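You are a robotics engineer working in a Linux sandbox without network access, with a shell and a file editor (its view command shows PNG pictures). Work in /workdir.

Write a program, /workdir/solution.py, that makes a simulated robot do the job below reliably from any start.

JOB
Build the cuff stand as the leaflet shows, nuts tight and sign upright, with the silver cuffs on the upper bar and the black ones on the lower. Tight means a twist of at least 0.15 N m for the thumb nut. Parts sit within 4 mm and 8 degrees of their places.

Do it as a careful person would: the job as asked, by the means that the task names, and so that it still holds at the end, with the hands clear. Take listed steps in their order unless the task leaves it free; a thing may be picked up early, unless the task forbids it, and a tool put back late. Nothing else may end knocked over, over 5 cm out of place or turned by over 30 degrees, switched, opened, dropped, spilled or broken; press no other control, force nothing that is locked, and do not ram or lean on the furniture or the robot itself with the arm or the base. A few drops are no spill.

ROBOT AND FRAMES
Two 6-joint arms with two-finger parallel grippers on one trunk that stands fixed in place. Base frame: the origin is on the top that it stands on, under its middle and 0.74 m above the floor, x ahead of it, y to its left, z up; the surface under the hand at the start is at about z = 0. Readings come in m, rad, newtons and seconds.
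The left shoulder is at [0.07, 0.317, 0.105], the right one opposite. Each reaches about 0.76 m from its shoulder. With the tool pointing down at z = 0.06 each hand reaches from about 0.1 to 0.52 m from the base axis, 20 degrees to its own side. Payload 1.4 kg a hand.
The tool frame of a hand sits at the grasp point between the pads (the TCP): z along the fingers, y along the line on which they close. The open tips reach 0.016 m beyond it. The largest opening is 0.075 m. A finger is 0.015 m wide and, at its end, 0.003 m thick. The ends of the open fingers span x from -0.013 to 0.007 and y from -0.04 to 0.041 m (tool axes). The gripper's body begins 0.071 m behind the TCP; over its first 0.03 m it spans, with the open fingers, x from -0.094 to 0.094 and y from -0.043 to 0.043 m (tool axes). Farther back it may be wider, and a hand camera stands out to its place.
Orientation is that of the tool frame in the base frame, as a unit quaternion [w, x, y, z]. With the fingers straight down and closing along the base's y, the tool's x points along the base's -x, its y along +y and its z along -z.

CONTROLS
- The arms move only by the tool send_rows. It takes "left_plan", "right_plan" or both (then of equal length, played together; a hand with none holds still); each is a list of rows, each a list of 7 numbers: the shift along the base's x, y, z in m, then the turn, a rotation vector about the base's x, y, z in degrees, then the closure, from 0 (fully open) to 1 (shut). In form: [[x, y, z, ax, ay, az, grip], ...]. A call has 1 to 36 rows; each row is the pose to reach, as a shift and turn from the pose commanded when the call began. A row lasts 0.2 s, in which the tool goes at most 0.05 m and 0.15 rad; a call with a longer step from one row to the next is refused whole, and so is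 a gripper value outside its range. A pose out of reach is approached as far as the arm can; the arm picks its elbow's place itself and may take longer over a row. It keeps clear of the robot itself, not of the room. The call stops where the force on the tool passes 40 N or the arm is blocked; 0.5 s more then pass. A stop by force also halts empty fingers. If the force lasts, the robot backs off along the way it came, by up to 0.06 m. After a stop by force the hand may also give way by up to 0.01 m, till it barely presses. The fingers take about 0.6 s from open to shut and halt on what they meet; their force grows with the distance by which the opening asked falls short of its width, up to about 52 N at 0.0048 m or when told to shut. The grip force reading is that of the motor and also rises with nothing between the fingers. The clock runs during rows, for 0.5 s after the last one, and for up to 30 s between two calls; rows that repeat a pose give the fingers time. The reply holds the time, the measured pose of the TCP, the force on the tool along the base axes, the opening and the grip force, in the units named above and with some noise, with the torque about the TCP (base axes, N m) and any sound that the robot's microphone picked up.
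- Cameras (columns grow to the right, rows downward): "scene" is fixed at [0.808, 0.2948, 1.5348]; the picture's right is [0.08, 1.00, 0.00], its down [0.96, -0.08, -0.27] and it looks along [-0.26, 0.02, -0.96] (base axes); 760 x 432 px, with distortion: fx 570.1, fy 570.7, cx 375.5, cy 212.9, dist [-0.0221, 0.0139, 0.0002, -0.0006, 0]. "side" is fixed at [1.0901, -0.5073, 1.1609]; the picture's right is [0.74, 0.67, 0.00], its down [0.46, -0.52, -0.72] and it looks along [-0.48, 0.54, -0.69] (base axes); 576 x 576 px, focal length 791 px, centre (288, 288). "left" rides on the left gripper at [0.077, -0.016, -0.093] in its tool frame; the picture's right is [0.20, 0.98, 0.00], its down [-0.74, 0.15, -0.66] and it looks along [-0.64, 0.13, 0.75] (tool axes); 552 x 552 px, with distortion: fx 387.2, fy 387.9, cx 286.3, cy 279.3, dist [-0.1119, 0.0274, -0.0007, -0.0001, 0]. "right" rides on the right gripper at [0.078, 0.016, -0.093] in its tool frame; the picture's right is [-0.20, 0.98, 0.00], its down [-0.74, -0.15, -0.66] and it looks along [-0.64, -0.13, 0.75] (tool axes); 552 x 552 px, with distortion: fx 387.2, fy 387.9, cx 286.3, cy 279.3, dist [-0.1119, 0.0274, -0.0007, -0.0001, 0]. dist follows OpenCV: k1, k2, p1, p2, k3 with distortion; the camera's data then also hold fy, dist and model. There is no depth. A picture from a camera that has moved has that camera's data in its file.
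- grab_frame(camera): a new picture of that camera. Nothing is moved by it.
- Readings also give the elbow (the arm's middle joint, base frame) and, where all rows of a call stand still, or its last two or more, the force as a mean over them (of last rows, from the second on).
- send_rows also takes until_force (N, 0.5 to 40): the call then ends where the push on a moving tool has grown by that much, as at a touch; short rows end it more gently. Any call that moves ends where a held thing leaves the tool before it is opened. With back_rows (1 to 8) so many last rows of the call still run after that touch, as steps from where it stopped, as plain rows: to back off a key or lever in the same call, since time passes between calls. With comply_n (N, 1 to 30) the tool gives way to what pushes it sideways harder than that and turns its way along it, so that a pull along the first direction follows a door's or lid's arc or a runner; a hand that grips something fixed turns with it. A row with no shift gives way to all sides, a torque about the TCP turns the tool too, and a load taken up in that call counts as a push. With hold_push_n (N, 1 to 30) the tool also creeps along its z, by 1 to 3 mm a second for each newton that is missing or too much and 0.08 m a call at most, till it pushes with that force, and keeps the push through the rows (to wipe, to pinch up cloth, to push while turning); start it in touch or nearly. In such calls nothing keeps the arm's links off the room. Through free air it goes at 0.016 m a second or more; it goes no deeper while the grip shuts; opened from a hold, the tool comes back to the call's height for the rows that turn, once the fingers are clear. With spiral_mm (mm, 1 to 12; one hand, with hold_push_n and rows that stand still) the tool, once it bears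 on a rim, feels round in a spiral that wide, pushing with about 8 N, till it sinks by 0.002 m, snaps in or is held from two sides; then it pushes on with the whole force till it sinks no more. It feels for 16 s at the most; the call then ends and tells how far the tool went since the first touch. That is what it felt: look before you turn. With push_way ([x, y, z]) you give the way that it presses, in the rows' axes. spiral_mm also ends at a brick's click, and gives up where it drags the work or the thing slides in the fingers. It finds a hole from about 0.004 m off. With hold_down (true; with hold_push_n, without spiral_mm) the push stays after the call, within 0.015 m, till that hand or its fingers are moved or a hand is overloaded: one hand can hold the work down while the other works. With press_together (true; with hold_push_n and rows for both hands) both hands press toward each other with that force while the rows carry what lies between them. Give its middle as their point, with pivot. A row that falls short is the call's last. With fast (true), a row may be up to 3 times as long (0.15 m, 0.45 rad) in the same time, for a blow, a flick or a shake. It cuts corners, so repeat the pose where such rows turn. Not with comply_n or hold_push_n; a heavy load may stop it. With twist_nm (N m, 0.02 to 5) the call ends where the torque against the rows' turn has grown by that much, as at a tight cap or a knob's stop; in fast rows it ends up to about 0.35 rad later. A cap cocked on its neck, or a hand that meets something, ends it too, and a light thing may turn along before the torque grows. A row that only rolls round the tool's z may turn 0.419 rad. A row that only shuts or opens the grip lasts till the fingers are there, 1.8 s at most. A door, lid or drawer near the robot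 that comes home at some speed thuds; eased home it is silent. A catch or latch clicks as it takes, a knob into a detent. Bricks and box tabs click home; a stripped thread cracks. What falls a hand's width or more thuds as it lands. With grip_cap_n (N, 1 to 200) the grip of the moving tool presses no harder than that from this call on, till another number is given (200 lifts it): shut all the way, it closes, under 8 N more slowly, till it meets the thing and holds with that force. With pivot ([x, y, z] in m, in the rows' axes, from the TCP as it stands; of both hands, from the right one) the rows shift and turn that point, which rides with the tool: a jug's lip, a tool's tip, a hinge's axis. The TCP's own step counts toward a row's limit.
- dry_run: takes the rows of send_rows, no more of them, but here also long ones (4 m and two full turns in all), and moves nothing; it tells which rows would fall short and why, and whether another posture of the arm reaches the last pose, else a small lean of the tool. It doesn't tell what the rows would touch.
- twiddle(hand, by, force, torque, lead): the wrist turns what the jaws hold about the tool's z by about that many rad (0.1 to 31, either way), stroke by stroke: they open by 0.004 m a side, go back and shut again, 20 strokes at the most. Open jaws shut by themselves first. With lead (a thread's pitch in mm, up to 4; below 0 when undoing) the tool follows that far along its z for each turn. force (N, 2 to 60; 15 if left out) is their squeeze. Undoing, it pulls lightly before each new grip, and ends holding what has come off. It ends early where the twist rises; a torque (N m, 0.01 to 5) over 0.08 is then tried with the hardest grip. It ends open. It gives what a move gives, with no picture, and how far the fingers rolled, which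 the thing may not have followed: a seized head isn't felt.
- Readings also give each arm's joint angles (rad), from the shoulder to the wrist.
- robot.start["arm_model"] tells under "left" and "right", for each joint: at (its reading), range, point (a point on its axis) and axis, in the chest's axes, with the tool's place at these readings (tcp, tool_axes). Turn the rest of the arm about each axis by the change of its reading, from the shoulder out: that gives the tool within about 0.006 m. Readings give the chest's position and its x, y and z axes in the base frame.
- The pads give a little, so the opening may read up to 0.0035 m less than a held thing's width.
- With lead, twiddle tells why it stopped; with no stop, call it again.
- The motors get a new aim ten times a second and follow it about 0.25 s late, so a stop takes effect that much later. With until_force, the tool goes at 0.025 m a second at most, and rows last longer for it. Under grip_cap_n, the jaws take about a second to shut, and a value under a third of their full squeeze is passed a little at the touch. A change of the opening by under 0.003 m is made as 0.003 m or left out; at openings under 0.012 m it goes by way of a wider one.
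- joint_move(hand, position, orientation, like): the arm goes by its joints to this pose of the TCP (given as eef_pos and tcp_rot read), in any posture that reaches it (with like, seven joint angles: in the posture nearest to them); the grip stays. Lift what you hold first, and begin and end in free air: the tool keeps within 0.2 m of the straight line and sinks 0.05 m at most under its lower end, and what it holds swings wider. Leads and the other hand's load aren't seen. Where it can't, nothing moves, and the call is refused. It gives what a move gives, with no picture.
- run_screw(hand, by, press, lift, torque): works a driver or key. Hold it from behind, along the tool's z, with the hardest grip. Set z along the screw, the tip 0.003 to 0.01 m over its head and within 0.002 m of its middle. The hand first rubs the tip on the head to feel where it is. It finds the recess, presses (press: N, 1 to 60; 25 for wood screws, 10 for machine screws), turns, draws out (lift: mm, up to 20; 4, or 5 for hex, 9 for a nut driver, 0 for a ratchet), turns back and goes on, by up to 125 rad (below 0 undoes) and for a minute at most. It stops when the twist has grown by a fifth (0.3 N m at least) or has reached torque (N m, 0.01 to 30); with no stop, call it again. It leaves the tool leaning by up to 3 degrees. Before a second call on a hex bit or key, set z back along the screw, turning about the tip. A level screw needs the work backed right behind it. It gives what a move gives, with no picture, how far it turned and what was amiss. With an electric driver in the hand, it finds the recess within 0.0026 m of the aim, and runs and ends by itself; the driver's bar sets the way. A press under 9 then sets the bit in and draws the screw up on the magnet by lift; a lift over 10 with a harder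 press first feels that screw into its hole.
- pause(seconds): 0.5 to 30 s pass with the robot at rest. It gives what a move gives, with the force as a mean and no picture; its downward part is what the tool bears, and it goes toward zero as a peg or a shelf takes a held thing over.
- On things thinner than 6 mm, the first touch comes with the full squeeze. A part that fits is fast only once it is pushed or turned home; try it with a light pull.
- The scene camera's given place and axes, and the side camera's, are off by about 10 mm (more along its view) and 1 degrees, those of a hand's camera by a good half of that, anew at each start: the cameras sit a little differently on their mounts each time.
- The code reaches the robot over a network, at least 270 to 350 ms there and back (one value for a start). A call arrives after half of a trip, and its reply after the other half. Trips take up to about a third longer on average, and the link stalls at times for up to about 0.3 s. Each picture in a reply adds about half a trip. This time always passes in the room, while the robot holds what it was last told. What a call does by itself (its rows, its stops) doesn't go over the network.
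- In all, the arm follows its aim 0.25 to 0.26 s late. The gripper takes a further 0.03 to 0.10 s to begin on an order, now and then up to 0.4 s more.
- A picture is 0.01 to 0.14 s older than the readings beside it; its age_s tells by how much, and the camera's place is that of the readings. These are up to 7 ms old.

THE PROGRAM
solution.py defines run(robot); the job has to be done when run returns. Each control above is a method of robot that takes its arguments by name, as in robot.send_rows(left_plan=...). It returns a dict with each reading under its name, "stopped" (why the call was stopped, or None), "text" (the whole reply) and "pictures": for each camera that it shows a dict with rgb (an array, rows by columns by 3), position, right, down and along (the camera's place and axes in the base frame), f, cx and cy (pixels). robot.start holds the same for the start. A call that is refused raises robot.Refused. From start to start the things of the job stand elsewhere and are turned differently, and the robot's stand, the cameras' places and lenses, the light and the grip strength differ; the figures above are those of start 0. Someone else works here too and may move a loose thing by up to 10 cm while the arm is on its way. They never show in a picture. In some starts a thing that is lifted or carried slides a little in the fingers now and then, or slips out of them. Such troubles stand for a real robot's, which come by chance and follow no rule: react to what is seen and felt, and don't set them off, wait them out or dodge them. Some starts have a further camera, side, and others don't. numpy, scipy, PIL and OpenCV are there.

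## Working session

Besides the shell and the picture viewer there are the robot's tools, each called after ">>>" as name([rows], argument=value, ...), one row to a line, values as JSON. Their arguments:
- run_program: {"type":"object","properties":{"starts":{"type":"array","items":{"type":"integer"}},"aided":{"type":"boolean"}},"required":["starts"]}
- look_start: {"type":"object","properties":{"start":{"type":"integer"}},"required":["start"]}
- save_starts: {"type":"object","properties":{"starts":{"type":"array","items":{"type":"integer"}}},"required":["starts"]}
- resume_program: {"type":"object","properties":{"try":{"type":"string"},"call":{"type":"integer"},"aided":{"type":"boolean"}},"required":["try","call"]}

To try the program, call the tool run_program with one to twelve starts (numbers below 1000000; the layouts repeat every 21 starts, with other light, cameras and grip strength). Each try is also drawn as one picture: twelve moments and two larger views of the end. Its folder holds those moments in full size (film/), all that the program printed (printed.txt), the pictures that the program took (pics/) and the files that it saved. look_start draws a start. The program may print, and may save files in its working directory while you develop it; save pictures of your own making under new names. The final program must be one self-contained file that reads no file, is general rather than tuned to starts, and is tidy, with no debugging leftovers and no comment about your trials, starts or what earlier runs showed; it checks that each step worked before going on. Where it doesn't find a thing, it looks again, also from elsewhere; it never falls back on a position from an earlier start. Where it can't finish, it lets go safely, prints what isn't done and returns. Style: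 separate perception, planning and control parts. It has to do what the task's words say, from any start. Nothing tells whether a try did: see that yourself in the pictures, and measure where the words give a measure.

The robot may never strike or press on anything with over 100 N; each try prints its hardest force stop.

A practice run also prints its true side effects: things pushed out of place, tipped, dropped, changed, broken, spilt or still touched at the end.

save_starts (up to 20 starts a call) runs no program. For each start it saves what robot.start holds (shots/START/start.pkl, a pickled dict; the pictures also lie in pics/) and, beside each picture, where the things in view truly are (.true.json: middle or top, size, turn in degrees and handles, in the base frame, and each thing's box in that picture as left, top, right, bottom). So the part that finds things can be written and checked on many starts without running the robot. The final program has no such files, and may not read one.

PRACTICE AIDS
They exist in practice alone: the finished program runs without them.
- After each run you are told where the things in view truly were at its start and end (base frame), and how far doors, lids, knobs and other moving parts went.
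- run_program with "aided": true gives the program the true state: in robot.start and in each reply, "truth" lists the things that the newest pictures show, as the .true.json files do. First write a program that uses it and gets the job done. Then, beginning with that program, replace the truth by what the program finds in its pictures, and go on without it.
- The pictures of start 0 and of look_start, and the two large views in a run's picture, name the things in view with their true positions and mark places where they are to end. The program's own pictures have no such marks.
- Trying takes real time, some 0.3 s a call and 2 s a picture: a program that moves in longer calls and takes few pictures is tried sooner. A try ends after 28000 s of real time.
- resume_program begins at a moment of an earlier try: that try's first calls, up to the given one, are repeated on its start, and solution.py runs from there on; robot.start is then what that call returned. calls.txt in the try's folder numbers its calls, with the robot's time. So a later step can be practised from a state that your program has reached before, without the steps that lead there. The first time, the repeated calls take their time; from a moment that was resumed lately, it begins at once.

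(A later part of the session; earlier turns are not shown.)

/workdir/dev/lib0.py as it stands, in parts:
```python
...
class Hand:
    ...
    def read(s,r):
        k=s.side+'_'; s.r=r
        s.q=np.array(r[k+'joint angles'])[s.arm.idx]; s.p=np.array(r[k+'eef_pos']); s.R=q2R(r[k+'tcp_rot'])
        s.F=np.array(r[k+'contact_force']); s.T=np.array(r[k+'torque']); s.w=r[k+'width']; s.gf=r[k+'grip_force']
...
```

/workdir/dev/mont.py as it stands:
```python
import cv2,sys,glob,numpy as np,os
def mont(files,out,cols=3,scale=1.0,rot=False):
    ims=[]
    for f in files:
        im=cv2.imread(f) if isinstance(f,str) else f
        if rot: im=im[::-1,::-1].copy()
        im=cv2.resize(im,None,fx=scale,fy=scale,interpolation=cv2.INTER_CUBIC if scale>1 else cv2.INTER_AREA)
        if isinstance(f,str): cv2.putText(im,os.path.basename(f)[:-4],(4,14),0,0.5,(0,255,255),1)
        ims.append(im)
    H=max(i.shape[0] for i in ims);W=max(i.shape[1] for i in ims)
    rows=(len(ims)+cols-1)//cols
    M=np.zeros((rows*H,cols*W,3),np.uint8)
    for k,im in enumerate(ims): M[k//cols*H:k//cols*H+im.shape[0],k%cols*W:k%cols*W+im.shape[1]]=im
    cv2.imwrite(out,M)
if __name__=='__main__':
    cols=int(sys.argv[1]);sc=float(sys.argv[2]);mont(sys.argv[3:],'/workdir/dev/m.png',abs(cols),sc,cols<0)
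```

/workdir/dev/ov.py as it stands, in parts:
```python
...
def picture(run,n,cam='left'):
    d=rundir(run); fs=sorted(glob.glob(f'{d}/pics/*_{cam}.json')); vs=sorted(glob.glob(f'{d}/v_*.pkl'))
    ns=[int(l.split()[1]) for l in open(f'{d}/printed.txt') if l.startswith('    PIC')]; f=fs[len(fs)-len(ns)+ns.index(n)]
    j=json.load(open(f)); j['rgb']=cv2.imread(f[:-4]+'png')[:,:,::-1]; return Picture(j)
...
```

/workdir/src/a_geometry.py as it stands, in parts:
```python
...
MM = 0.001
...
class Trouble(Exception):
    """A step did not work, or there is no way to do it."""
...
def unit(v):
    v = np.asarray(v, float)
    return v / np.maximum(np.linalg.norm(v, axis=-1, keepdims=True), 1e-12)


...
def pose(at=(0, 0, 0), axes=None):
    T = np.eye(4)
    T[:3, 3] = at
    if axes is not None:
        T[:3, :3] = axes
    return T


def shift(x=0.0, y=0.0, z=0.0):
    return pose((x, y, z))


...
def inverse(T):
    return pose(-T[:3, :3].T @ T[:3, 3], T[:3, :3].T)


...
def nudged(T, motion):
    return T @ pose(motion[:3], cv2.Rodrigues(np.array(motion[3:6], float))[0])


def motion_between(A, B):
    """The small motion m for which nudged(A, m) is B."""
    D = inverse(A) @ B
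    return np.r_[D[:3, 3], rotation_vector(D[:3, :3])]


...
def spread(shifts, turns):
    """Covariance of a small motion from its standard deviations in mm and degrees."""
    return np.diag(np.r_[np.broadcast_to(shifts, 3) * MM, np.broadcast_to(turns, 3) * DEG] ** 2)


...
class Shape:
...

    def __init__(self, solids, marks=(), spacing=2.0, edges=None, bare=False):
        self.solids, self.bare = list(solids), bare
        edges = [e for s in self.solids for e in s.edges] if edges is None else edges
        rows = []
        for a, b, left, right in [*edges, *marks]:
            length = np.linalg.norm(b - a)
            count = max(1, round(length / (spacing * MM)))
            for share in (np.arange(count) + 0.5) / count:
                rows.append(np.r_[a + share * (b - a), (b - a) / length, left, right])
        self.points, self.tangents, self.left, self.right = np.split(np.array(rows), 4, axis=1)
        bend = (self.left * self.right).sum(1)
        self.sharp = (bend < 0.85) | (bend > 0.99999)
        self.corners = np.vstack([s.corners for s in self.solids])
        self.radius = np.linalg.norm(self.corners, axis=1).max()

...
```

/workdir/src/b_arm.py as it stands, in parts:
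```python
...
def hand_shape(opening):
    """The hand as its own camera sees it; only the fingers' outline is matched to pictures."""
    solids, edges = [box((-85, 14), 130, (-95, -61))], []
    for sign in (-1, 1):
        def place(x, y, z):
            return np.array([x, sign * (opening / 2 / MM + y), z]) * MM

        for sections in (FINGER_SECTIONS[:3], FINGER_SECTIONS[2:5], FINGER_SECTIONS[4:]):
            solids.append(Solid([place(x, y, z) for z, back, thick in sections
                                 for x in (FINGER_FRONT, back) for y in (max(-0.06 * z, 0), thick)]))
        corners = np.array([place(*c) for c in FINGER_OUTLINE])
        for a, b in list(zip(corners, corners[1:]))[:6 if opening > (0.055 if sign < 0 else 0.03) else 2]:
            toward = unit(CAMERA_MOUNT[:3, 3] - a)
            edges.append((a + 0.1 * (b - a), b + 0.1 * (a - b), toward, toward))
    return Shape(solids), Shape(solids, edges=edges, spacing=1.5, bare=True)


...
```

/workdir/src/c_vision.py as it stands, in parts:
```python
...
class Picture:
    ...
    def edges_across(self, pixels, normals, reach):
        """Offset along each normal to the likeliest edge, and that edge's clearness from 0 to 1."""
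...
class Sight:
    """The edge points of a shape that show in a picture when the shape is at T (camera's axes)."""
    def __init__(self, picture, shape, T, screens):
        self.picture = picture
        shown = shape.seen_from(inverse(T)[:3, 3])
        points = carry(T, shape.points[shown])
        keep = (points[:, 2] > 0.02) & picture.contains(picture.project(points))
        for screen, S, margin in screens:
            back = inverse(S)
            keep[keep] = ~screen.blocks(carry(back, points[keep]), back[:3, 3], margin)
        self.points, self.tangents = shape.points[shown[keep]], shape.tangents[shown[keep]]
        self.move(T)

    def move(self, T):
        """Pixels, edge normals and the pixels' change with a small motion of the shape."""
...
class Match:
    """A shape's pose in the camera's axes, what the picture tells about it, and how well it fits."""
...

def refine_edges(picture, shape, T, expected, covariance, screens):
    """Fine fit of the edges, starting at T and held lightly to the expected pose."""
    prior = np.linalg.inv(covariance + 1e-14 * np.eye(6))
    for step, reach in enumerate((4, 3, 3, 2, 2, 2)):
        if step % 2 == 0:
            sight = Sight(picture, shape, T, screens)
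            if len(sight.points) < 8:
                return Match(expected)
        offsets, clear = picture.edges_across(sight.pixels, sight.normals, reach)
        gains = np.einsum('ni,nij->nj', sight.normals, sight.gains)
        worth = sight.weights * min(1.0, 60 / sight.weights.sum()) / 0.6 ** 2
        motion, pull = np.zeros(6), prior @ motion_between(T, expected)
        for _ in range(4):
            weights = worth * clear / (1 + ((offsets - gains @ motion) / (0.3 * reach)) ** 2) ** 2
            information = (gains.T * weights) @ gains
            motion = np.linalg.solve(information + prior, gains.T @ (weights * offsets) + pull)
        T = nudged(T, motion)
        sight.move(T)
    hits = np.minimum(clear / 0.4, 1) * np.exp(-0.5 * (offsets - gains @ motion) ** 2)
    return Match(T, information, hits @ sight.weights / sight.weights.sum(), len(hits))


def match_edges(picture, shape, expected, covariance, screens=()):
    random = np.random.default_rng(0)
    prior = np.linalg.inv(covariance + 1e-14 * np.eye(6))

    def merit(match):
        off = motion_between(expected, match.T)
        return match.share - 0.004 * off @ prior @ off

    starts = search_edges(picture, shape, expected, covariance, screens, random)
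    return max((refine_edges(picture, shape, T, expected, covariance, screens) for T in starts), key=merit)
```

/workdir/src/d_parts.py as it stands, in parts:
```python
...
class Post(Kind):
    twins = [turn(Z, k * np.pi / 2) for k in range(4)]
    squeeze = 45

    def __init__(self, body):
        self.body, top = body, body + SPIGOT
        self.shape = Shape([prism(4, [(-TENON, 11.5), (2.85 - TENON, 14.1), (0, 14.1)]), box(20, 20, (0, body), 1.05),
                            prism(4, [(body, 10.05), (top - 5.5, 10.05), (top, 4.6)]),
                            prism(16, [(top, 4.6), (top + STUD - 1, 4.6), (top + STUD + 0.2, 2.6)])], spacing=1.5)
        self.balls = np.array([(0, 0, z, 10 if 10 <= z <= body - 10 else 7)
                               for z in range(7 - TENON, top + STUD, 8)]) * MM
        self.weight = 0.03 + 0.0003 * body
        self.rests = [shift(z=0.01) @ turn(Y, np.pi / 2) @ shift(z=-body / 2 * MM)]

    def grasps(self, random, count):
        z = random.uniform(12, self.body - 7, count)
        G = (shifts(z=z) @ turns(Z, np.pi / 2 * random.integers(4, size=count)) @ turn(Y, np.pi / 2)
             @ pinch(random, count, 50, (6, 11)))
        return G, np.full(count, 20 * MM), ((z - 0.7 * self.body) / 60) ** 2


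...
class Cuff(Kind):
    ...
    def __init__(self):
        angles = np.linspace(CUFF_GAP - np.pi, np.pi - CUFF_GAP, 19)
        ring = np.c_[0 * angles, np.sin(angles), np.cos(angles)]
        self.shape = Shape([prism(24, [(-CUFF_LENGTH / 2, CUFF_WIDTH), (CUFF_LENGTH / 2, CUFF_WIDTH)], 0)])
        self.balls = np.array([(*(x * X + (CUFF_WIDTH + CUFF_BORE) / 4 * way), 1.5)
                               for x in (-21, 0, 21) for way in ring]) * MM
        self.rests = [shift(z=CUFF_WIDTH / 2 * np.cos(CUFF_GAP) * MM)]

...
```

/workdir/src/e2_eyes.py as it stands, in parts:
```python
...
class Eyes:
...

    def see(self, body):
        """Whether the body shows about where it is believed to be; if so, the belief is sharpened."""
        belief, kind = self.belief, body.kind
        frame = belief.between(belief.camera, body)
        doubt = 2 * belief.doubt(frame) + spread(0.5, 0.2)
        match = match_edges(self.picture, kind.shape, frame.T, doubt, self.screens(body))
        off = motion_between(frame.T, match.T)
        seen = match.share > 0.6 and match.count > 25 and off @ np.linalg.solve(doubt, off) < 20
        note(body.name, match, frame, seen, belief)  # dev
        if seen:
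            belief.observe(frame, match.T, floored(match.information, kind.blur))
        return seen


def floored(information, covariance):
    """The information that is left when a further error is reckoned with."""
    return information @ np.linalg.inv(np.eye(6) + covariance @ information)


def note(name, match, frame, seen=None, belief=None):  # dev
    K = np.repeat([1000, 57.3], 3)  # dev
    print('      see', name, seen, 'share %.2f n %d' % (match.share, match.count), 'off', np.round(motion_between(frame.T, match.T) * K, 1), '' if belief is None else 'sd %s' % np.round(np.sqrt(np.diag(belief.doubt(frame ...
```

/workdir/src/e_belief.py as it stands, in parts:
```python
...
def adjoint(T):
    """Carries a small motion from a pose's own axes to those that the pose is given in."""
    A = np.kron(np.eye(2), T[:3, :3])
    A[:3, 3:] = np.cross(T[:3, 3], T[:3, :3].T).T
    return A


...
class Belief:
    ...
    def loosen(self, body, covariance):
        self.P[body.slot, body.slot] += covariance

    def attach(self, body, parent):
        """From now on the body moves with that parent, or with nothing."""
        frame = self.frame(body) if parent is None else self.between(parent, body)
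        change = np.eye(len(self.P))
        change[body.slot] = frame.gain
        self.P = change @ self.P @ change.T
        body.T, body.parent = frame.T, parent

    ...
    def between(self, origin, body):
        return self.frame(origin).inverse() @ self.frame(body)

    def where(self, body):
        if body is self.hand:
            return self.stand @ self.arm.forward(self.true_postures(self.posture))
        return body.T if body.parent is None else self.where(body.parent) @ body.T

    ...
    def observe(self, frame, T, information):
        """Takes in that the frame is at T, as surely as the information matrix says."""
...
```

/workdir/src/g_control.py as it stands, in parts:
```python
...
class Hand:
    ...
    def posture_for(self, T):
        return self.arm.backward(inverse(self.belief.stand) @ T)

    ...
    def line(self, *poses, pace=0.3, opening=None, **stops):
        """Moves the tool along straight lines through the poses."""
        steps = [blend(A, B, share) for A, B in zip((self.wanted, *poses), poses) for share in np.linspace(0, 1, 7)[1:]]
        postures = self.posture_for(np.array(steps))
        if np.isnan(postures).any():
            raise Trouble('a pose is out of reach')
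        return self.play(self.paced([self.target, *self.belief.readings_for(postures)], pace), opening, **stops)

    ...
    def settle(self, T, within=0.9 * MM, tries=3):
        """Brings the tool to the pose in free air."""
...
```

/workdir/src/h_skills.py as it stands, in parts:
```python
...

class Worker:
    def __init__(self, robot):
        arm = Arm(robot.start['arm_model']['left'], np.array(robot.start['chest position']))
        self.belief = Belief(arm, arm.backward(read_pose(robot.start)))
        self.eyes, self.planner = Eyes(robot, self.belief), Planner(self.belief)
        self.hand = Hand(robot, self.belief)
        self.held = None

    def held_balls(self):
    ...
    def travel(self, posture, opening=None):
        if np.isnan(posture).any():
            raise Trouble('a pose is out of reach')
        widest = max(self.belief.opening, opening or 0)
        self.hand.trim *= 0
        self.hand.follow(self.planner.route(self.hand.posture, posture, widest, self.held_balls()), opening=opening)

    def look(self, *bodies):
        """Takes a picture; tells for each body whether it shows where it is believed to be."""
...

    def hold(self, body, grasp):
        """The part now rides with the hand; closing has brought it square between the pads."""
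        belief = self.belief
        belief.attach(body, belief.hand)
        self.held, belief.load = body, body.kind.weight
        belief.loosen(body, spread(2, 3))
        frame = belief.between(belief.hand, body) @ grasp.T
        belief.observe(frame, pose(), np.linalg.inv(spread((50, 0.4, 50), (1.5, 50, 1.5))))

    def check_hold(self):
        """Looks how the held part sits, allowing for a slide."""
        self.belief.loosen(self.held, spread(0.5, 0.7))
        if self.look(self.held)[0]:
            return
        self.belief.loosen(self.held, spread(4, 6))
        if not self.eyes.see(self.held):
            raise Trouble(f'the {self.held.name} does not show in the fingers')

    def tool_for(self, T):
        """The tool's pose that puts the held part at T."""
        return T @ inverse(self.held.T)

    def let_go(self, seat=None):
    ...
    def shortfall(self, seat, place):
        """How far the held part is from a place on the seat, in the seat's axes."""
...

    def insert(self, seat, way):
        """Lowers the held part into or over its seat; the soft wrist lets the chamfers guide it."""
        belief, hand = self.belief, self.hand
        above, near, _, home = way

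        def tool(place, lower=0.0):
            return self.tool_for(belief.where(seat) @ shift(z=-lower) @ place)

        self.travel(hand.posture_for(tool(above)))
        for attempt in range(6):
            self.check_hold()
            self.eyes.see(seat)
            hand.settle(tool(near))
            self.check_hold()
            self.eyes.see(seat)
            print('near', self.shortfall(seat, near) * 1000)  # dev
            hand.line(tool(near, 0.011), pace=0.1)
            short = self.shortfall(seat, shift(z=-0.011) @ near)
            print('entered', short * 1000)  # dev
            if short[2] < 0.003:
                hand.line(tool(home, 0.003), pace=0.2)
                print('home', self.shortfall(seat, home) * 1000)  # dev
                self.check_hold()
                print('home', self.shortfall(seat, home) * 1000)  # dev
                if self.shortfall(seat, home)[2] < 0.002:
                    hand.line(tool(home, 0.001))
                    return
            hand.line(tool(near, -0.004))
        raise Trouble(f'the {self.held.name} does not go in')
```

```bash
cd /workdir; python3 - <<'E'
p='src/c_vision.py'; s=open(p).read()
s=s.replace("""        self.points, self.tangents = shape.points[shown[keep]], shape.tangents[shown[keep]]
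""","""        shown = shown[keep]
        self.points, self.tangents = shape.points[shown], shape.tangents[shown]
        self.outward = (shape.left[shown] + shape.right[shown]) / 2
""")
old=s[s.index("def refine_edges"):s.index("def match_edges")]
new='''def refine_edges(picture, shape, T, expected, covariance, screens):
    """Fine fit of the edges, starting at T and held lightly to the expected pose.

    A seventh unknown lets the shape swell, so that its apparent size does not count for too much."""
    prior = np.diag(np.r_[np.zeros(6), shape.swell ** -2])
    prior[:6, :6] = np.linalg.inv(covariance + 1e-14 * np.eye(6))
    for step, reach in enumerate((4, 3, 3, 2, 2, 2)):
        if step % 2 == 0:
            sight = Sight(picture, shape, T, screens)
            if len(sight.points) < 8:
                return Match(expected)
        offsets, clear = picture.edges_across(sight.pixels, sight.normals, reach)
        gains = np.einsum('ni,nij->nj', sight.normals, sight.gains)
        gains = np.c_[gains, (gains[:, :3] * sight.outward).sum(1)]
        worth = sight.weights * min(1.0, 60 / sight.weights.sum()) / 0.6 ** 2
        motion, pull = np.zeros(7), prior @ np.r_[motion_between(T, expected), 0]
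        for _ in range(4):
            weights = worth * clear / (1 + ((offsets - gains @ motion) / (0.3 * reach)) ** 2) ** 2
            information = (gains.T * weights) @ gains
            motion = np.linalg.solve(information + prior, gains.T @ (weights * offsets) + pull)
        T = nudged(T, motion)
        sight.move(T)
    hits = np.minimum(clear / 0.4, 1) * np.exp(-0.5 * (offsets - gains @ motion) ** 2)
    shared = information[:6, 6]
    information = information[:6, :6] - np.outer(shared, shared) / (information + prior)[6, 6]
    return Match(T, information, hits @ sight.weights / sight.weights.sum(), len(hits))


'''
s=s.replace(old,new); open(p,'w').write(s)
p='src/a_geometry.py'; s=open(p).read()
s=s.replace("""    def __init__(self, solids, marks=(), spacing=2.0, edges=None, bare=False):
        self.solids, self.bare = list(solids), bare
""","""    def __init__(self, solids, marks=(), spacing=2.0, edges=None, bare=False, swell=0.15):
        self.solids, self.bare, self.swell = list(solids), bare, swell * MM
""")
open(p,'w').write(s)
p='src/b_arm.py'; s=open(p).read()
s=s.replace("spacing=1.5, bare=True)","spacing=1.5, bare=True, swell=0.001)")
open(p,'w').write(s)
p='src/e2_eyes.py'; s=open(p).read()
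old=s[s.index("    def see(self, body):"):s.index("def floored")]
new='''    def see(self, body, slack=None):
        """Whether the body shows about where it is believed to be; if so, the belief is sharpened.

        Slack is the covariance of a move that it may have made since it was last seen."""
        belief, kind, screens = self.belief, body.kind, self.screens(body)
        frame = belief.between(belief.camera, body)
        doubt = 2 * belief.doubt(frame) + spread(0.5, 0.2)
        match, moved = match_edges(self.picture, kind.shape, frame.T, doubt, screens), 0
        if slack is not None:
            other = match_edges(self.picture, kind.shape, frame.T, doubt + slack, screens)
            if other.share > match.share + 0.04 or not plausible(frame.T, match.T, doubt):
                note('(tight)', match, frame)  # dev
                match, moved = other, slack
        seen = match.share > 0.6 and match.count > 25 and plausible(frame.T, match.T, doubt + moved)
        note(body.name, match, frame, seen, belief)  # dev
        if seen:
            belief.loosen(body, moved)
            belief.observe(frame, match.T, floored(match.information, kind.blur))
        return seen


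def plausible(expected, T, covariance):
    off = motion_between(expected, T)
    return off @ np.linalg.solve(covariance, off) < 20


'''
s=s.replace(old,new); open(p,'w').write(s)
p='src/h_skills.py'; s=open(p).read()
old=s[s.index("    def hold(self, body, grasp):"):s.index("    def tool_for")]
new='''    def hold(self, body, grasp):
        """The part now rides with the hand; closing has brought it square between the pads."""
        belief = self.belief
        belief.attach(body, belief.hand)
        self.held, belief.load = body, body.kind.weight
        belief.loosen(body, self.in_fingers((0.6, 3, 0.6), (3, 0.7, 3)))
        frame = belief.between(belief.hand, body) @ grasp.T
        belief.observe(frame, pose(), np.linalg.inv(spread((50, 0.4, 50), (1, 50, 1))))

    def in_fingers(self, shifts_mm, turns_deg):
        """A spread of the held part that is given in the tool's axes."""
        A = adjoint(inverse(self.held.T))
        return A @ spread(shifts_mm, turns_deg) @ A.T

    def check_hold(self):
        """Looks how the held part sits, allowing for a slide."""
        self.belief.loosen(self.held, self.in_fingers(0.15, 0.2))
        self.look()
        if not self.eyes.see(self.held, self.in_fingers((4, 0.3, 4), (1, 6, 1))):
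            raise Trouble(f'the {self.held.name} does not show in the fingers')

'''
s=s.replace(old,new)
old=s[s.index("            hand.line(tool(near, 0.011), pace=0.1)"):s.index("            print('entered'")]
new='''            hand.line(tool(near, 0.009), pace=0.1)
            short = self.shortfall(seat, shift(z=-0.009) @ near)
'''
s=s.replace(old,new)
open(p,'w').write(s)
p='src/d_parts.py'; s=open(p).read()
s=s.replace("squeeze = 45","squeeze = 200")
open(p,'w').write(s)
E
cat solution.py
```

```text
import sys; sys.path[:0]=['/workdir/src','/workdir/dev']
from x3 import run
```

>>> resume_program(try="018_start13", call=65, aided=true)

```text
start 13: the program ran to its end; ended at 318 s after 102 calls; force stops 0; side effects: cs tall post is still touched; picture: runs/019_start13/film.png
truly, at the start (base frame, m): stand base middle [0.348, 0.412, 0.022], turned 91.0 degrees; short post middle [0.361, 0.64, 0.019], turned -73.0 degrees; velvet bar middle [0.336, 0.086, 0.032], turned 90.0 degrees; black polish cuff middle [0.524, 0.191, 0.04], turned -94.0 degrees; black polish cuff middle [0.535, 0.094, 0.04], turned -34.0 degrees; tall post middle [0.29, 0.682, 0.019], turned -15.0 degrees; velvet bar middle [0.396, 0.142, 0.032], turned 91.0 degrees; silver cuff middle [0.423, 0.725, 0.04], turned 158.0 degrees; silver cuff middle [0.473, 0.822, 0.04], turned 37.0 degrees; cream sign middle [0.502, 0.483, 0.037], turned 91.0 degrees; thumb nut middle [0.557, 0.272, 0.015], turned 175.0 degrees; thumb nut middle [0.462, 0.282, 0.015], turned 133.0 degrees; boxed cuff middle [0.285, -0.295, 0.034], turned 180.0 degrees; green work board middle [0.408, 0.412, 0.005], turned 91.0 degrees; boxed cuff middle [0.285, -0.39, 0.034], turned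 180.0 degrees; sign holder middle [0.502, 0.483, 0.016], turned 91.0 degrees
truly, at the end (base frame, m): stand base middle [0.352, 0.392, 0.022], turned -22.0 degrees; short post middle [0.344, 0.372, 0.084], turned 66.0 degrees; velvet bar middle [0.336, 0.086, 0.032], turned 90.0 degrees; black polish cuff middle [0.524, 0.191, 0.04], turned -94.0 degrees; black polish cuff middle [0.535, 0.094, 0.04], turned -34.0 degrees; tall post middle [0.367, 0.441, 0.15], turned -24.0 degrees; velvet bar middle [0.396, 0.142, 0.032], turned 91.0 degrees; silver cuff middle [0.423, 0.725, 0.04], turned 158.0 degrees; silver cuff middle [0.473, 0.822, 0.04], turned 37.0 degrees; cream sign middle [0.329, 0.334, 0.048], turned -22.0 degrees; thumb nut middle [0.557, 0.272, 0.015], turned 175.0 degrees; thumb nut middle [0.462, 0.282, 0.015], turned 133.0 degrees; boxed cuff middle [0.285, -0.295, 0.034], turned 180.0 degrees; green work board middle [0.408, 0.412, 0.005], turned 91.0 degrees; boxed cuff middle [0.285, -0.39, 0.034], turned 180.0 degrees; sign holder middle [0.502, 0.483, 0.016], turned 90.0 degrees
0.2 0.1 0.1]
near [-0.32  0.25 -0.16]
     > 4 rows t 307.0 trail [ 2.  -0.6  6. ] [-0.1 -0.3 -0.2 -0.6 -1.1  0.4] F [-2.3, 0.2, 6.9] T [-0.01, 0.38, -0.02] w 0.0194 50.7
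entered [4.29 1.16 6.14]
     > 3 rows t 308.4 trail [ 0.9  1.3 -1.7] [-0.2  0.4  0.3 -0.7 -0.3  0.1] F [0.5, -1.3, -2.5] T [-0.01, -0.09, -0.05] w 0.0194 51.1
    PIC 161
      see tall True share 0.85 n 114 off [ 0.1 -1.3 -0.2 -0.6 -0.   0. ] sd [0.4 1.4 0.7 0.5 0.2 0.7]
      see base False share 0.00 n 0 off [0. 0. 0. 0. 0. 0.] sd [0.6 1.  0.6 0.2 0.1 0.1]
     > 2 rows t 311.1 trail [-0.8 -0.5 -0.6] [-0.   0.1 -0.1  0.6 -0.  -0.2] F [1.0, 4.0, 1.5] T [-0.1, 0.02, 0.01] w 0.0194 50.1
     > 2 rows t 312.4 trail [-0.7  0.4 -0.6] [-0.1  0.2 -0.2  0.4  0.  -0.2] F [0.0, -1.4, -3.2] T [-0.02, -0.02, 0.0] w 0.0194 50.8
     > 2 rows t 313.7 trail [ 0.3  0.4 -0. ] [ 0.  -0.3  0.5 -0.9  0.1  0.1] F [1.1, 3.2, -1.5] T [-0.05, -0.02, -0.04] w 0.0194 50.8
    PIC 165
      see tall True share 0.82 n 114 off [ 0.1 -1.2 -0.1 -0.6 -0.1  0. ] sd [0.4 1.3 0.7 0.5 0.2 0.7]
      see base False share 0.00 n 0 off [0. 0. 0. 0. 0. 0.] sd [0.6 0.9 0.6 0.2 0.1 0.1]
near [0.21 0.9  0.16]
     > 4 rows t 316.8 trail [1.9 0.1 6.2] [-0.1 -0.5 -0.2 -0.8 -0.9  0.1] F [-1.3, 2.8, 6.1] T [-0.02, 0.21, -0.02] w 0.0194 51.0
entered [3.75 2.72 6.25]
     > 3 rows t 318.3 trail [ 1.2  0.3 -0.4] [ 0.2 -0.3  0.5 -1.1  0.1  0. ] F [0.0, 0.5, -3.9] T [0.04, -0.12, -0.03] w 0.0194 51.1
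Traceback (most recent call last):
  File "/workdir/dev/x3.py", line 4, in run
    try: steps(job,robot,[('survey',job.survey),('base',job.place_base)]+[(s.name,lambda s=s:job.fit(s)) for s in LEAFLET[:5]])
         ~~~~~^^^^^^^^^^^^^^^^^^^^^^^^^^^^^^^^^^^^^^^^^^^^^^^^^^^^^^^^^^^^^^^^^^^^^^^^^^^^^^^^^^^^^^^^^^^^^^^^^^^^^^^^^^^^^^^^^
  File "/workdir/dev/drv.py", line 56, in steps
    print('==== STEP',name,flush=True); f(); job.done.append(name); save(job,robot,name)
                                        ~^^
  File "/workdir/dev/x3.py", line 4, in <lambda>
    try: steps(job,robot,[('survey',job.survey),('base',job.place_base)]+[(s.name,lambda s=s:job.fit(s)) for s in LEAFLET[:5]])
                                                                                             ~~~~~~~^^^
  File "/workdir/src/i_job.py", line 60, in fit
    self.insert(seat, way)
    ~~~~~~~~~~~^^^^^^^^^^^
  File "/workdir/src/h_skills.py", line 161, in insert
    raise Trouble(f'the {self.held.name} does not go in')
a_geometry.Trouble: the tall does not go in
```

```bash
cd /workdir; cut -c1-200 runs/019_start13/printed.txt | head -120; python3 dev/ov.py 19 3 0.9 $(grep PIC runs/019_start13/printed.txt | awk '{print $2}' | sed -n '5,7p;13,18p')
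```

```text
resumed /workdir/runs/018_start13/ck_0065.pkl sign
==== STEP short post
direct inf
detour 2.2458609308538753
     > 22 rows t 145.2 trail [ 1.8 -0.7  2.2] [ 0.2 -0.  -0.4  0.2 -0.2 -0.3] F [-0.3, -0.2, 1.2] T [-0.05, -0.06, -0.05] w 0.0403 0.0
    PIC 67
      see fingers None share 0.94 n 107 off [-0.  -0.   0.1 -0.  -0.   0. ] 
      see short True share 0.67 n 320 off [-2.2 -0.7  0.1  0.2 -0.4  0.2] sd [1.1 0.6 1.1 0.3 0.3 0.3]
     > 4 rows t 148.0 trail [ 0.6 -1.2  0.9] [ 0.   0.2 -0.5  0.6 -0.4 -0.2] F [-0.5, -1.8, 0.7] T [-0.05, 0.01, -0.01] w 0.0403 0.0
     > 2 rows t 149.4 trail [-0.2 -0.4 -0.4] [ 0.  -0.3  0.6 -0.4  0.  -0. ] F [-1.6, -2.2, -2.4] T [-0.08, 0.0, -0.04] w 0.0403 0.0
     > 4 rows t 151.1 trail [ 0.1 -0.2  1.7] [ 0.1 -0.6  0.7 -0.5  0.1  0.2] F [-2.3, -3.6, 1.2] T [-0.04, 0.0, 0.01] w 0.0403 0.1
     > 2 rows t 152.6 trail [-0.3  0.1  0.6] [ 0.  -0.3  0.4 -0.4  0.1  0. ] F [-4.4, -5.2, -0.8] T [-0.03, -0.03, 0.0] w 0.0192 51.2
     > 5 rows t 154.5 trail [1.2 1.5 1.1] [ 0.   0.1 -0.4 -0.   0.1  0.2] F [-6.2, -7.9, -2.7] T [0.06, -0.09, 0.04] w 0.0192 50.9
    PIC 73
      see short True share 0.86 n 242 off [-0.1 -1.7  0.3  0.6  0.   0. ] sd [0.7 0.9 1.  0.8 1.  1. ]
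     > 9 rows t 159.2 trail [-1.1 -0.6  0.2] [-0.1 -0.1  0.1  0.1 -0.1 -0.3] F [7.1, 6.3, 0.9] T [-0.06, 0.02, -0.02] w 0.0192 50.8
    PIC 75
      see base True share 0.92 n 135 off [ 1.5 -0.8  0.7  0.2 -0.2 -0.1] sd [0.9 0.9 0.6 0.2 0.2 0.2]
      see short True share 0.83 n 240 off [ 0.  -0.4 -0.2  0.   0.   0.1] sd [0.3 0.5 0.3 0.3 0.2 0.4]
     > 4 rows t 162.7 trail [-0.  -0.5  1.8] [ 0.1 -0.1 -0.2  0.3  0.2 -0.2] F [-0.1, 0.1, 1.3] T [-0.03, 0.02, -0.02] w 0.0192 51.0
     > 2 rows t 164.0 trail [ 0.2 -1.3  0.8] [ 0.2 -0.1 -0.1  0.3  0.2  0.1] F [-1.1, 0.8, 1.0] T [-0.02, 0.04, 0.0] w 0.0192 50.6
     > 3 rows t 165.5 trail [ 0.5 -1.1  1.6] [ 0.2 -0.1 -0.3  0.5  0.2  0.2] F [3.7, 3.5, 5.3] T [0.05, 0.15, 0.0] w 0.0192 50.4
     > 2 rows t 166.8 trail [ 0.6 -0.5 -0.2] [ 0.2 -0.   0.1 -0.1  0.1  0.2] F [-3.0, -2.7, -0.1] T [0.01, 0.01, -0.03] w 0.0302 0.1
     > 5 rows t 168.7 trail [ 0.5  0.1 -2.6] [ 0.1  0.3  0.1 -0.3  0.2  0.1] F [-0.9, -0.1, -2.0] T [0.03, -0.03, -0.06] w 0.0302 0.0
    PIC 81
      see fingers None share 0.99 n 107 off [ 0.1 -0.  -0.1 -0.1 -0.  -0. ] 
      see base True share 0.92 n 136 off [ 0.8 -0.5  0.5  0.1 -0.1 -0. ] sd [0.8 0.8 0.6 0.2 0.2 0.2]
      see short True share 0.81 n 312 off [-1.  -1.6 -0.3  0.6  0.1  0.2] sd [1.3 1.2 1.2 2.  2.  2. ]
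direct 1.117239364913925
     > 9 rows t 173.1 trail [0.3 0.8 1. ] [ 0.1  0.1 -0.6  0.5  0.4  0.4] F [1.4, 2.3, 0.3] T [0.05, 0.14, -0.03] w 0.0343 0.1
    PIC 83
      see fingers None share 0.97 n 107 off [-0. -0.  0. -0. -0. -0.] 
      see base True share 0.97 n 144 off [1.1 1.  1.1 0.2 0.  0.2] sd [0.8 0.9 0.8 0.2 0.2 0.2]
      see short True share 0.76 n 314 off [-0.3 -0.2 -0.   0.  -0.   0.2] sd [0.4 0.9 0.5 0.4 0.2 0.5]
     > 4 rows t 176.1 trail [-1.1  0.8  0.1] [-0.   0.1 -0.4  0.5  0.5 -0.4] F [0.0, 3.8, 1.5] T [-0.01, 0.06, -0.08] w 0.0343 0.1
     > 4 rows t 177.8 trail [-0.  -1.3  0.3] [ 0.3 -0.3  0.2 -0.   0.4 -0. ] F [-1.0, 0.6, 2.3] T [0.01, 0.04, -0.05] w 0.0343 0.0
     > 2 rows t 179.3 trail [ 0.5 -1.8 -0.3] [ 0.3 -0.2  0.4 -0.2  0.2  0.1] F [1.4, 3.8, 2.6] T [0.06, 0.15, -0.03] w 0.0192 50.9
     > 5 rows t 181.2 trail [ 0.3 -1.  -1.1] [ 0.2 -0.1  0.3 -0.3  0.1  0.1] F [0.3, 0.4, -3.6] T [0.04, -0.03, 0.03] w 0.0192 50.7
    PIC 88
      see base True share 0.96 n 149 off [ 0.7 -0.1  1.1  0.3  0.   0. ] sd [0.6 0.8 0.6 0.2 0.2 0.2]
      see short True share 0.69 n 212 off [-0.  -1.  -1.4 -0.1  0.   0.5] sd [0.9 1.1 0.8 0.8 1.  1. ]
     > 24 rows t 189.0 trail [-0.4 -1.2  0.4] [ 0.1  0.1 -0.5  1.1 -0.4  0.9] F [4.5, -3.6, 0.8] T [-0.09, 0.05, -0.05] w 0.0192 50.9
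    PIC 90
      see base True share 0.95 n 80 off [ 0.  -0.6 -0.5 -0.1  0.  -0.1] sd [0.9 0.7 0.6 0.2 0.2 0.1]
      see short True share 0.87 n 168 off [-0.4  0.1  0.   0.   0.1  2.5] sd [0.3 0.5 0.2 0.5 0.2 0.6]
      see base True share 0.94 n 80 off [-0. -0. -0. -0. -0. -0.] sd [0.2 0.3 0.2 0.1 0.1 0.1]
     > 3 rows t 192.5 trail [ 0.3 -0.4  1.2] [ 0.2  0.5 -0.7  1.2  0.3  1.2] F [-1.7, 0.6, 1.0] T [0.04, 0.05, 0.03] w 0.0192 51.3
     > 2 rows t 193.8 trail [-0.3 -0.1 -0.3] [ 0.  -0.2  0.3 -0.4  0.  -0.4] F [-1.5, 1.6, -4.1] T [0.07, -0.09, 0.06] w 0.0192 51.5
    PIC 93
      see (tight) None share 0.86 n 121 off [-0.2  0.3  0.   0.1  0.1  1. ] 
      see short True share 0.93 n 102 off [ 0.1  0.3 -0.1  0.5  0.   0. ] sd [0.3 0.5 0.2 0.5 0.2 0.4]
      see base True share 0.93 n 42 off [-0.6  0.2 -0.2 -0.1  0.   0.1] sd [0.8 0.5 0.5 0.1 0.2 0.1]
near [ 0.02 -0.57 -0.14]
     > 4 rows t 197.0 trail [0.3 1.1 1.5] [ 0.  -0.2  0.2 -0.6  0.6 -0.7] F [-1.7, -0.1, 1.3] T [0.1, 0.04, -0.02] w 0.0192 50.8
entered [-0.27  1.7   1.38]
     > 4 rows t 198.7 trail [ 0.4 -0.1  2.4] [ 0.4  0.1 -0.3  0.3  0.9 -0.1] F [-3.7, 2.2, 2.8] T [-0.08, 0.04, -0.08] w 0.0192 50.8
home [ 0.06  0.86 -0.55]
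    PIC 96
      see base True share 0.82 n 91 off [-0.8  0.  -0.6 -0.2 -0.1  0.1] sd [0.7 0.5 0.5 0.1 0.2 0.1]
      see short True share 0.94 n 64 off [ 0.1 -0.2 -0.1 -0.  -0.   0.1] sd [0.4 1.5 0.4 1.1 0.3 1. ]
home [-0.02  0.24  0.09]
     > 2 rows t 201.6 trail [0.4 0.3 1.1] [ 0.4  0.2  0.1 -0.2  1.  -0.1] F [0.2, -0.7, 1.7] T [-0.02, -0.01, 0.01] w 0.0192 50.3
     > 2 rows t 202.9 trail [ 0.7  0.  -0.1] [ 0.1  0.3 -0.  -0.3  0.4 -0.1] F [0.4, -0.5, 2.1] T [0.04, 0.04, 0.0] w 0.0302 0.1
     > 5 rows t 204.8 trail [-1.6 -1.6 -1.6] [ 0.3  0.1  0.   0.7 -0.4  0.8] F [-2.5, 5.4, -0.8] T [-0.1, 0.05, -0.03] w 0.0302 0.0
    PIC 100
      see fingers None share 1.00 n 107 off [ 0.1 -0.  -0.  -0.  -0.  -0. ] 
      see base True share 0.81 n 135 off [ 0.5  0.1 -0.2 -0.1 -0.1 -0.1] sd [0.8 0.6 0.6 0.1 0.2 0.1]
      see short post True share 0.88 n 189 off [ 0.6 -1.3 -0.5 -0.1 -0.   1.1] sd [1.5 1.5 1.5 2.  2.  2. ]
fitted [ 0.47 -0.15 -0.36  0.34  0.03  0.95]
     > 1 rows t 207.4 trail [-1.6 -1.7 -1.5] [ 0.4  0.1  0.1  0.6 -0.4  0.7] F [-1.6, 3.8, -1.1] T [-0.08, 0.03, -0.02] w 0.0302 0.0
== CHECKPOINT short post call 101 t 207.4
==== STEP tall post
direct inf
detour 2.936907636881
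     > 17 rows t 213.8 trail [-2.   0.5  1.3] [-0.1 -0.5  0.5 -0.3  0.5 -0. ] F [-5.6, -7.4, -2.6] T [0.06, 0.02, 0.07] w 0.0403 0.1
    PIC 103
      see fingers None share 0.97 n 107 off [-0.1  0.   0.1  0.  -0.   0. ] 
      see tall True share 0.89 n 308 off [-1.7  0.8  0.4  0.1 -0.2  0.5] sd [1.1 0.6 1.3 0.2 0.3 0.2]
     > 4 rows t 216.6 trail [-0.7 -0.5  2.1] [ 0.1 -0.4  0.1  0.2  0.4  0.1] F [1.9, 1.2, 2.5] T [-0.05, 0.05, 0.02] w 0.0403 0.0
     > 2 rows t 217.9 trail [-0.3  0.3 -0.3] [-0.1  0.2 -0.3  0.3 -0.   0. ] F [-3.8, -5.5, -1.4] T [0.03, 0.06, 0.04] w 0.0403 0.1
     > 4 rows t 219.6 trail [0.6 0.9 0.5] [-0.   0.4 -0.8  0.6 -0.   0.2] F [-1.3, -3.8, 1.0] T [0.03, 0.04, 0.01] w 0.0403 0.0
     > 2 rows t 221.1 trail [0.7 0.6 0.7] [-0.   0.1 -0.4  0.2 -0.1  0.2] F [3.5, 4.4, 3.9] T [-0.15, 0.13, 0.02] w 0.0194 51.2
     > 5 rows t 223.0 trail [ 1.1  0.4 -2.5] [ 0.   0.3  0.  -0.3 -0.2  0.2] F [0.5, -0.1, -3.2] T [0.01, -0.01, 0.02] w 0.0194 50.6
    PIC 109
      see tall True share 0.91 n 166 off [-0.1 -1.1 -1.8  0.4 -0.  -0.4] sd [1.3 1.2 1.2 0.8 1.  1. ]
     > 24 rows t 230.3 trail [-0.5  1.   1.9] [-0.1 -0.2 -0.1 -0.1 -0.   0.4] F [-5.1, -5.7, -2.8] T [0.09, 0.03, 0.01] w 0.0194 50.5
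    PIC 111
      see base True share 0.88 n 91 off [-0.3 -0.2  0.2  0.   0.1 -0.1] sd [0.7 0.8 0.6 0.2 0.2 0.2]
      see tall True share 0.90 n 167 off [-0.  -0.  -0.2  0.2 -0.  -0.3] sd [0.4 0.9 0.3 0.4 0.2 0.7]
     > 4 rows t 233.8 trail [-0.6 -0.1  1.9] [-0.  -0.3 -0.   0.1  0.1  0.3] F [1.4, 2.5, 0.6] T [-0.04, 0.08, 0.01] w 0.0194 50.7
     > 2 rows t 235.1 trail [-0.3 -0.9 -0.5] [ 0.1  0.1 -0.1  0.2  0.1  0.3] F [-0.3, 1.1, 0.3] T [-0.02, 0.07, 0.04] w 0.0194 51.1
     > 3 rows t 236.6 trail [ 0.2 -0.2  1.6] [ 0.1  0.1 -0.5  0.5  0.   0.2] F [-0.4, -0.6, 0.1] T [0.0, 0.02, 0.04] w 0.0194 51.3
     > 2 rows t 237.9 trail [ 0.4 -0.3  0.9] [ 0.1  0.1 -0.3  0.4  0.   0. ] F [-0.3, 0.4, 1.6] T [-0.02, 0.03, 0.03] w 0.0305 0.1
     > 5 rows t 239.8 trail [ 1.9 -0.4 -1.4] [ 0.2  0.3 -0.2 -0.   0.   0.1] F [-1.6, -2.0, -1.4] T [0.01, -0.03, 0.03] w 0.0305 0.1
    PIC 117
      see fingers None share 0.98 n 107 off [-0.1 -0.   0.1 -0.   0.   0. ] 
      see base True share 0.87 n 75 off [-1.   0.5 -0.6  0.1  0.2  0. ] sd [0.7 0.8 0.6 0.2 0.2 0.2]
      see tall True share 0.87 n 304 off [ 1.7  0.1  0.1  0.2 -0.4 -0.8] sd [1.3 1.3 1.2 2.  2.  2.1]
direct 0.8257120347957574
     > 11 rows t 244.4 trail [ 1.8 -1.4 -0.4] [ 0.2 -0.1  0.  -0.3 -0.4  0.5] F [-3.1, -1.1, 0.4] T [0.0, -0.07, 0.04] w 0.0343 0.1
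    PIC 119
      see fingers None share 0.99 n 107 off [ 0.  -0.  -0.  -0.1 -0.  -0. ] 
      see tall True share 0.90 n 293 off [-0.7  0.   0.4 -0.1  0.2 -0.2] sd [0.9 1.3 1.2 0.4 0.2 0.8]
     > 4 rows t 247.2 trail [ 1.3 -1.3  1.1] [ 0.2  0.  -0.5  0.5 -0.3  0.5] F [0.8, -0.4, 1.3] T [-0.07, -0.02, 0.05] w 0.0343 0.0
     > 2 rows t 248.5 trail [-0.4 -0.8 -1.2] [ 0.1 -0.1  0.4 -0.3 -0.   0.1] F [3.9, 1.9, 0.0] T [-0.05, -0.05, 0.01] w 0.0343 0.0
     > 4 rows t 250.2 trail [ 0.9 -0.1  1.5] [ 0.  -0.3  0.  -0.1 -0.2 -0.1] F [0.8, -0.9, 1.9] T [-0.11, -0.05, 0.03] w 0.0343 0.0
     > 2 rows t 251.7 trail [ 0.1 -0.1  0.5] [-0.   0.  -0.2  0.3 -0.1 -0. ] F [-4.7, -2.3, -0.3] T [0.03, -0.01, 0.05] w 0.0194 50.7
     > 5 rows t 253.6 trail [-0.1  0.2 -3.8] [-0.1  0.5  0.1 -0.3 -0.1 -0. ] F [1.1, -0.5, -3.9] T [-0.03, -0.09, -0.02] w 0.0194 51.5
    PIC 125
      see tall True share 0.99 n 92 off [-0.7  0.3  0.1 -0.2 -0.1  1.6] sd [1.7 1.8 1.  0.8 1.  1. ]
     > 18 rows t 259.5 trail [-0.  -0.6 -0.9] [ 0.3 -0.1  0.1 -0.   0.6  0.5] F [3.9, 4.1, 1.4] T [0.08, 0.08, 0.06] w 0.0194 50.9
    PIC 127
      see (tight) None share 0.79 n 92 off [-0.1  0.1  0.  -0.3 -0.   0.7] 
      see tall True share 0.85 n 108 off [ 0.1 -1.1  0.3 -2.3 -0.4  0.8] sd [0.4 1.4 1.  0.6 0.2 0.8]
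      see base False share 0.00 n 0 off [0. 0. 0. 0. 0. 0.] sd [0.6 1.  0.5 0.2 0.1 0.1]
     > 3 rows t 262.2 trail [-0.6 -0.  -0.5] [ 0.2 -0.2  0.   0.   0.8  0.7] F [1.9, 1.9, 1.0] T [0.0, 0.09, 0.05] w 0.0194 51.0
     > 2 rows t 263.6 trail [-0.5  0.5 -0.3] [-0.2  0.1 -0.1  0.2 -0.1 -0.2] F [-0.4, -2.0, -0.2] T [0.04, 0.07, 0.03] w 0.0194 50.9
    PIC 130
      see tall True share 0.85 n 107 off [-0.1  0.8  0.3  0.1 -0.   0.1] sd [0.5 2.4 1.1 1.1 0.3 0.9]
      see base False share 0.94 n 10 off [-0.6 -0.1 -0.7 -0.1  0.2  0.1] sd [0.6 0.9 0.5 0.2 0.1 0.1]
```

View /workdir/dev/m.png

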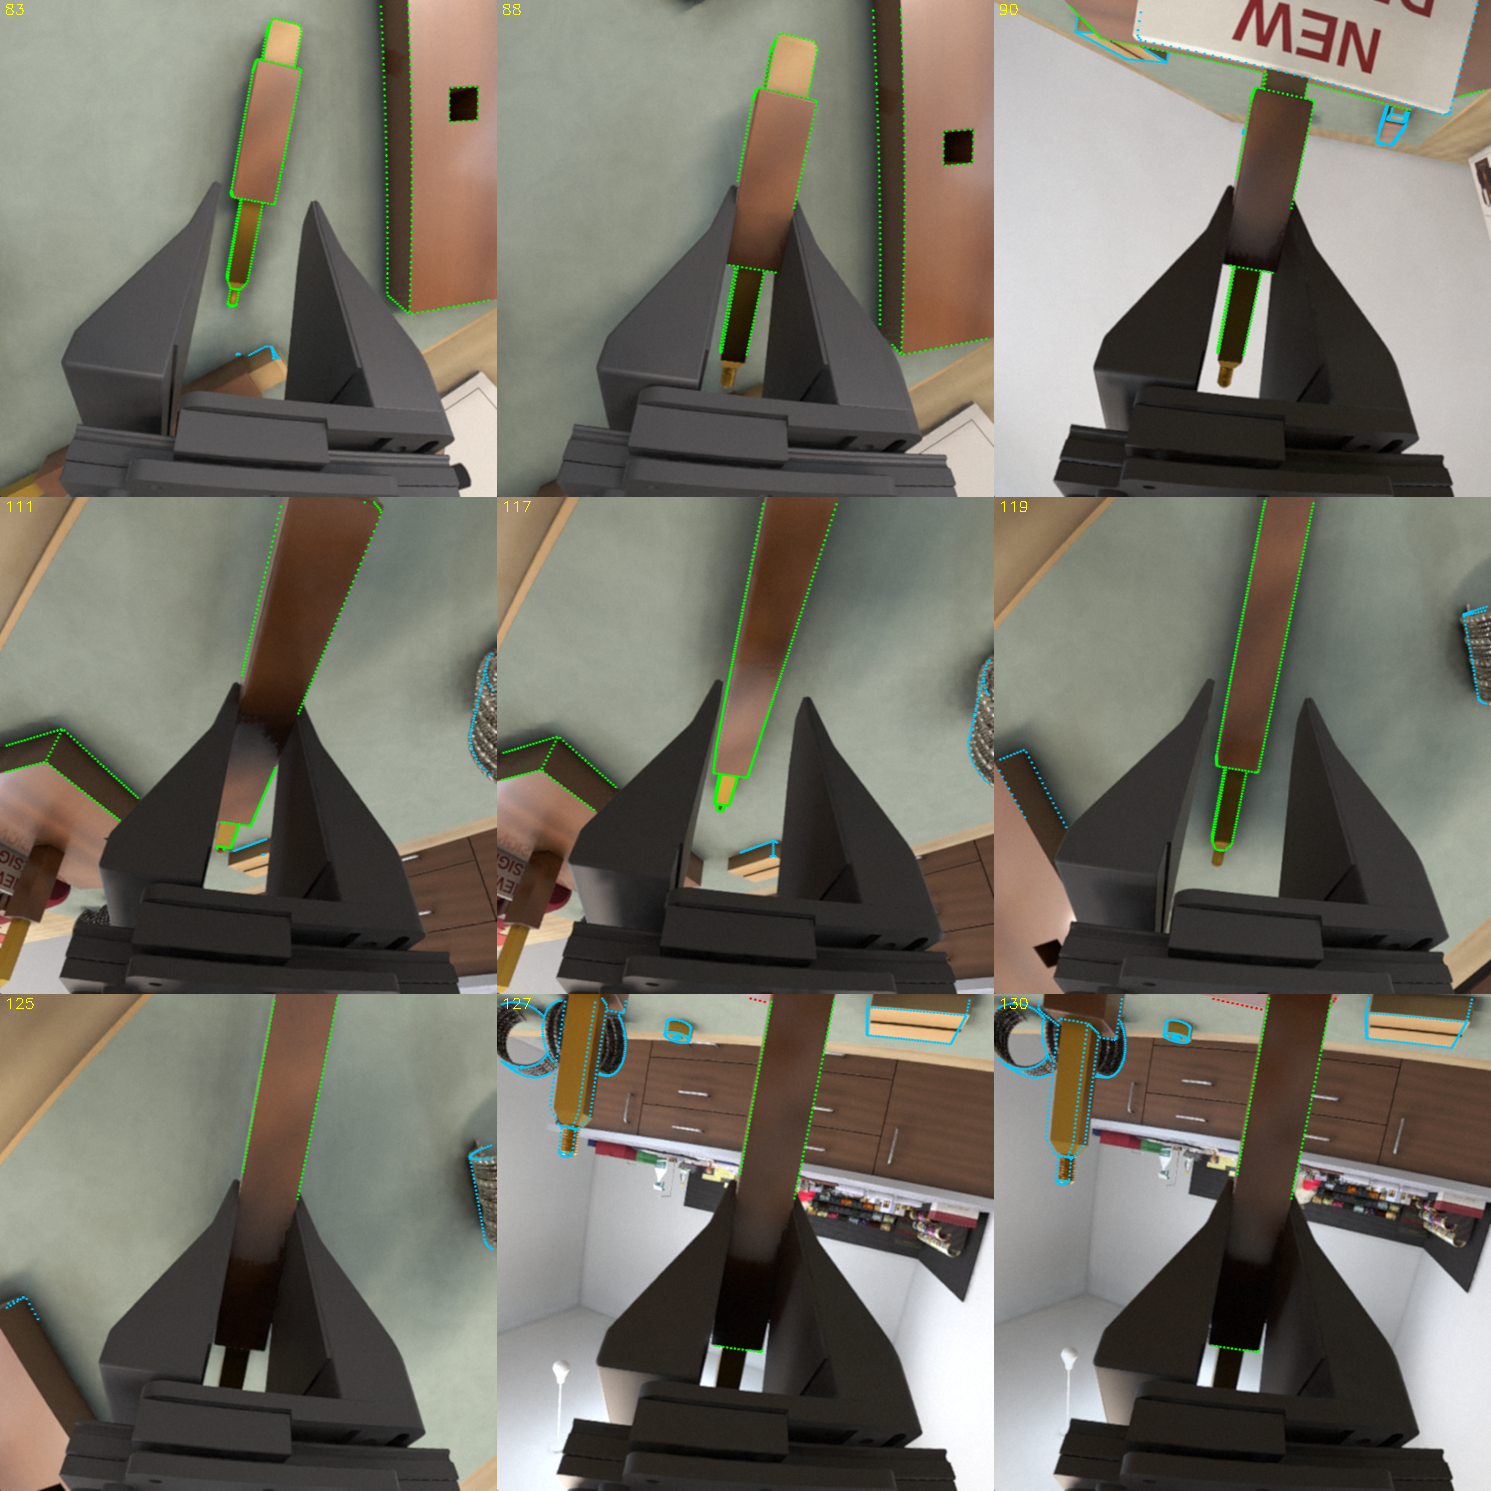

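```bash
cd /workdir; python3 - <<'E'
p='src/c_vision.py'; s=open(p).read()
s=s.replace("min(1.0, 60 / sight.weights.sum())","min(1.0, 25 / sight.weights.sum())")
open(p,'w').write(s)
p='src/e2_eyes.py'; s=open(p).read()
s=s.replace("""            if other.share > match.share + 0.04 or not plausible(frame.T, match.T, doubt):
""","""            off = motion_between(frame.T, other.T)
            surprise = off @ floored(other.information, doubt) @ off
            if surprise > 12 and (other.share > match.share + 0.04 or not plausible(frame.T, match.T, doubt)):
""")
open(p,'w').write(s)
p='src/d_parts.py'; s=open(p).read()
s=s.replace("((z - 0.7 * self.body) / 60) ** 2","((z - 45) / 30) ** 2")
open(p,'w').write(s)
p='src/h_skills.py'; s=open(p).read()
old=s[s.index("    def insert(self, seat, way):"):]
new='''    def insert(self, seat, way):
        """Lowers the held part into or over its seat, trying places around the aim till it enters."""
        belief, hand = self.belief, self.hand
        above, near, _, home = way

        def tool(place, lower=0.0):
            return self.tool_for(belief.where(seat) @ shift(z=-lower) @ place)

        self.travel(hand.posture_for(tool(above)))
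        self.check_hold(seat)
        across = unit((inverse(belief.where(seat)) @ hand.T)[:3, 1] * [1, 1, 0])
        for ahead, aside in PROBES:
            off = pose((ahead * np.cross(Z, across) + aside * across) * 2 * MM)
            hand.settle(tool(off @ near))
            self.check_hold(seat)
            print('near', ahead, aside, self.shortfall(seat, off @ near) * 1000)  # dev
            hand.line(tool(off @ near, 0.009), pace=0.1)
            short = self.shortfall(seat, shift(z=-0.009) @ near)
            print('entered', short * 1000)  # dev
            if short[2] < 0.003:
                hand.line(tool(off @ home, 0.003), pace=0.2)
                print('home', self.shortfall(seat, home) * 1000)  # dev
                self.check_hold(seat)
                print('home', self.shortfall(seat, home) * 1000)  # dev
                if self.shortfall(seat, home)[2] < 0.002:
                    hand.line(tool(off @ home, 0.001))
                    return
            hand.line(tool(off @ near, -0.002))
        raise Trouble(f'the {self.held.name} does not go in')
'''
s=s.replace(old,new)
s=s.replace("class Worker:","PROBES = [(0, 0), (-1, 0), (1, 0), (0, 0.8), (0, -0.8), (-2, 0), (2, 0), (-3, 0), (3, 0)]\n\n\nclass Worker:")
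s=s.replace('''    def check_hold(self):
        """Looks how the held part sits, allowing for a slide."""
        self.belief.loosen(self.held, self.in_fingers(0.15, 0.2))
        self.look()
''','''    def check_hold(self, *others):
        """Looks how the held part sits, allowing for a slide."""
        self.belief.loosen(self.held, self.in_fingers(0.1, 0.1))
        self.look(*others)
''')
s=s.replace("self.in_fingers((0.6, 3, 0.6), (3, 0.7, 3))","self.in_fingers((0.5, 3, 0.5), (3, 0.5, 3))")
open(p,'w').write(s)
E
```

```text
(no output)
```

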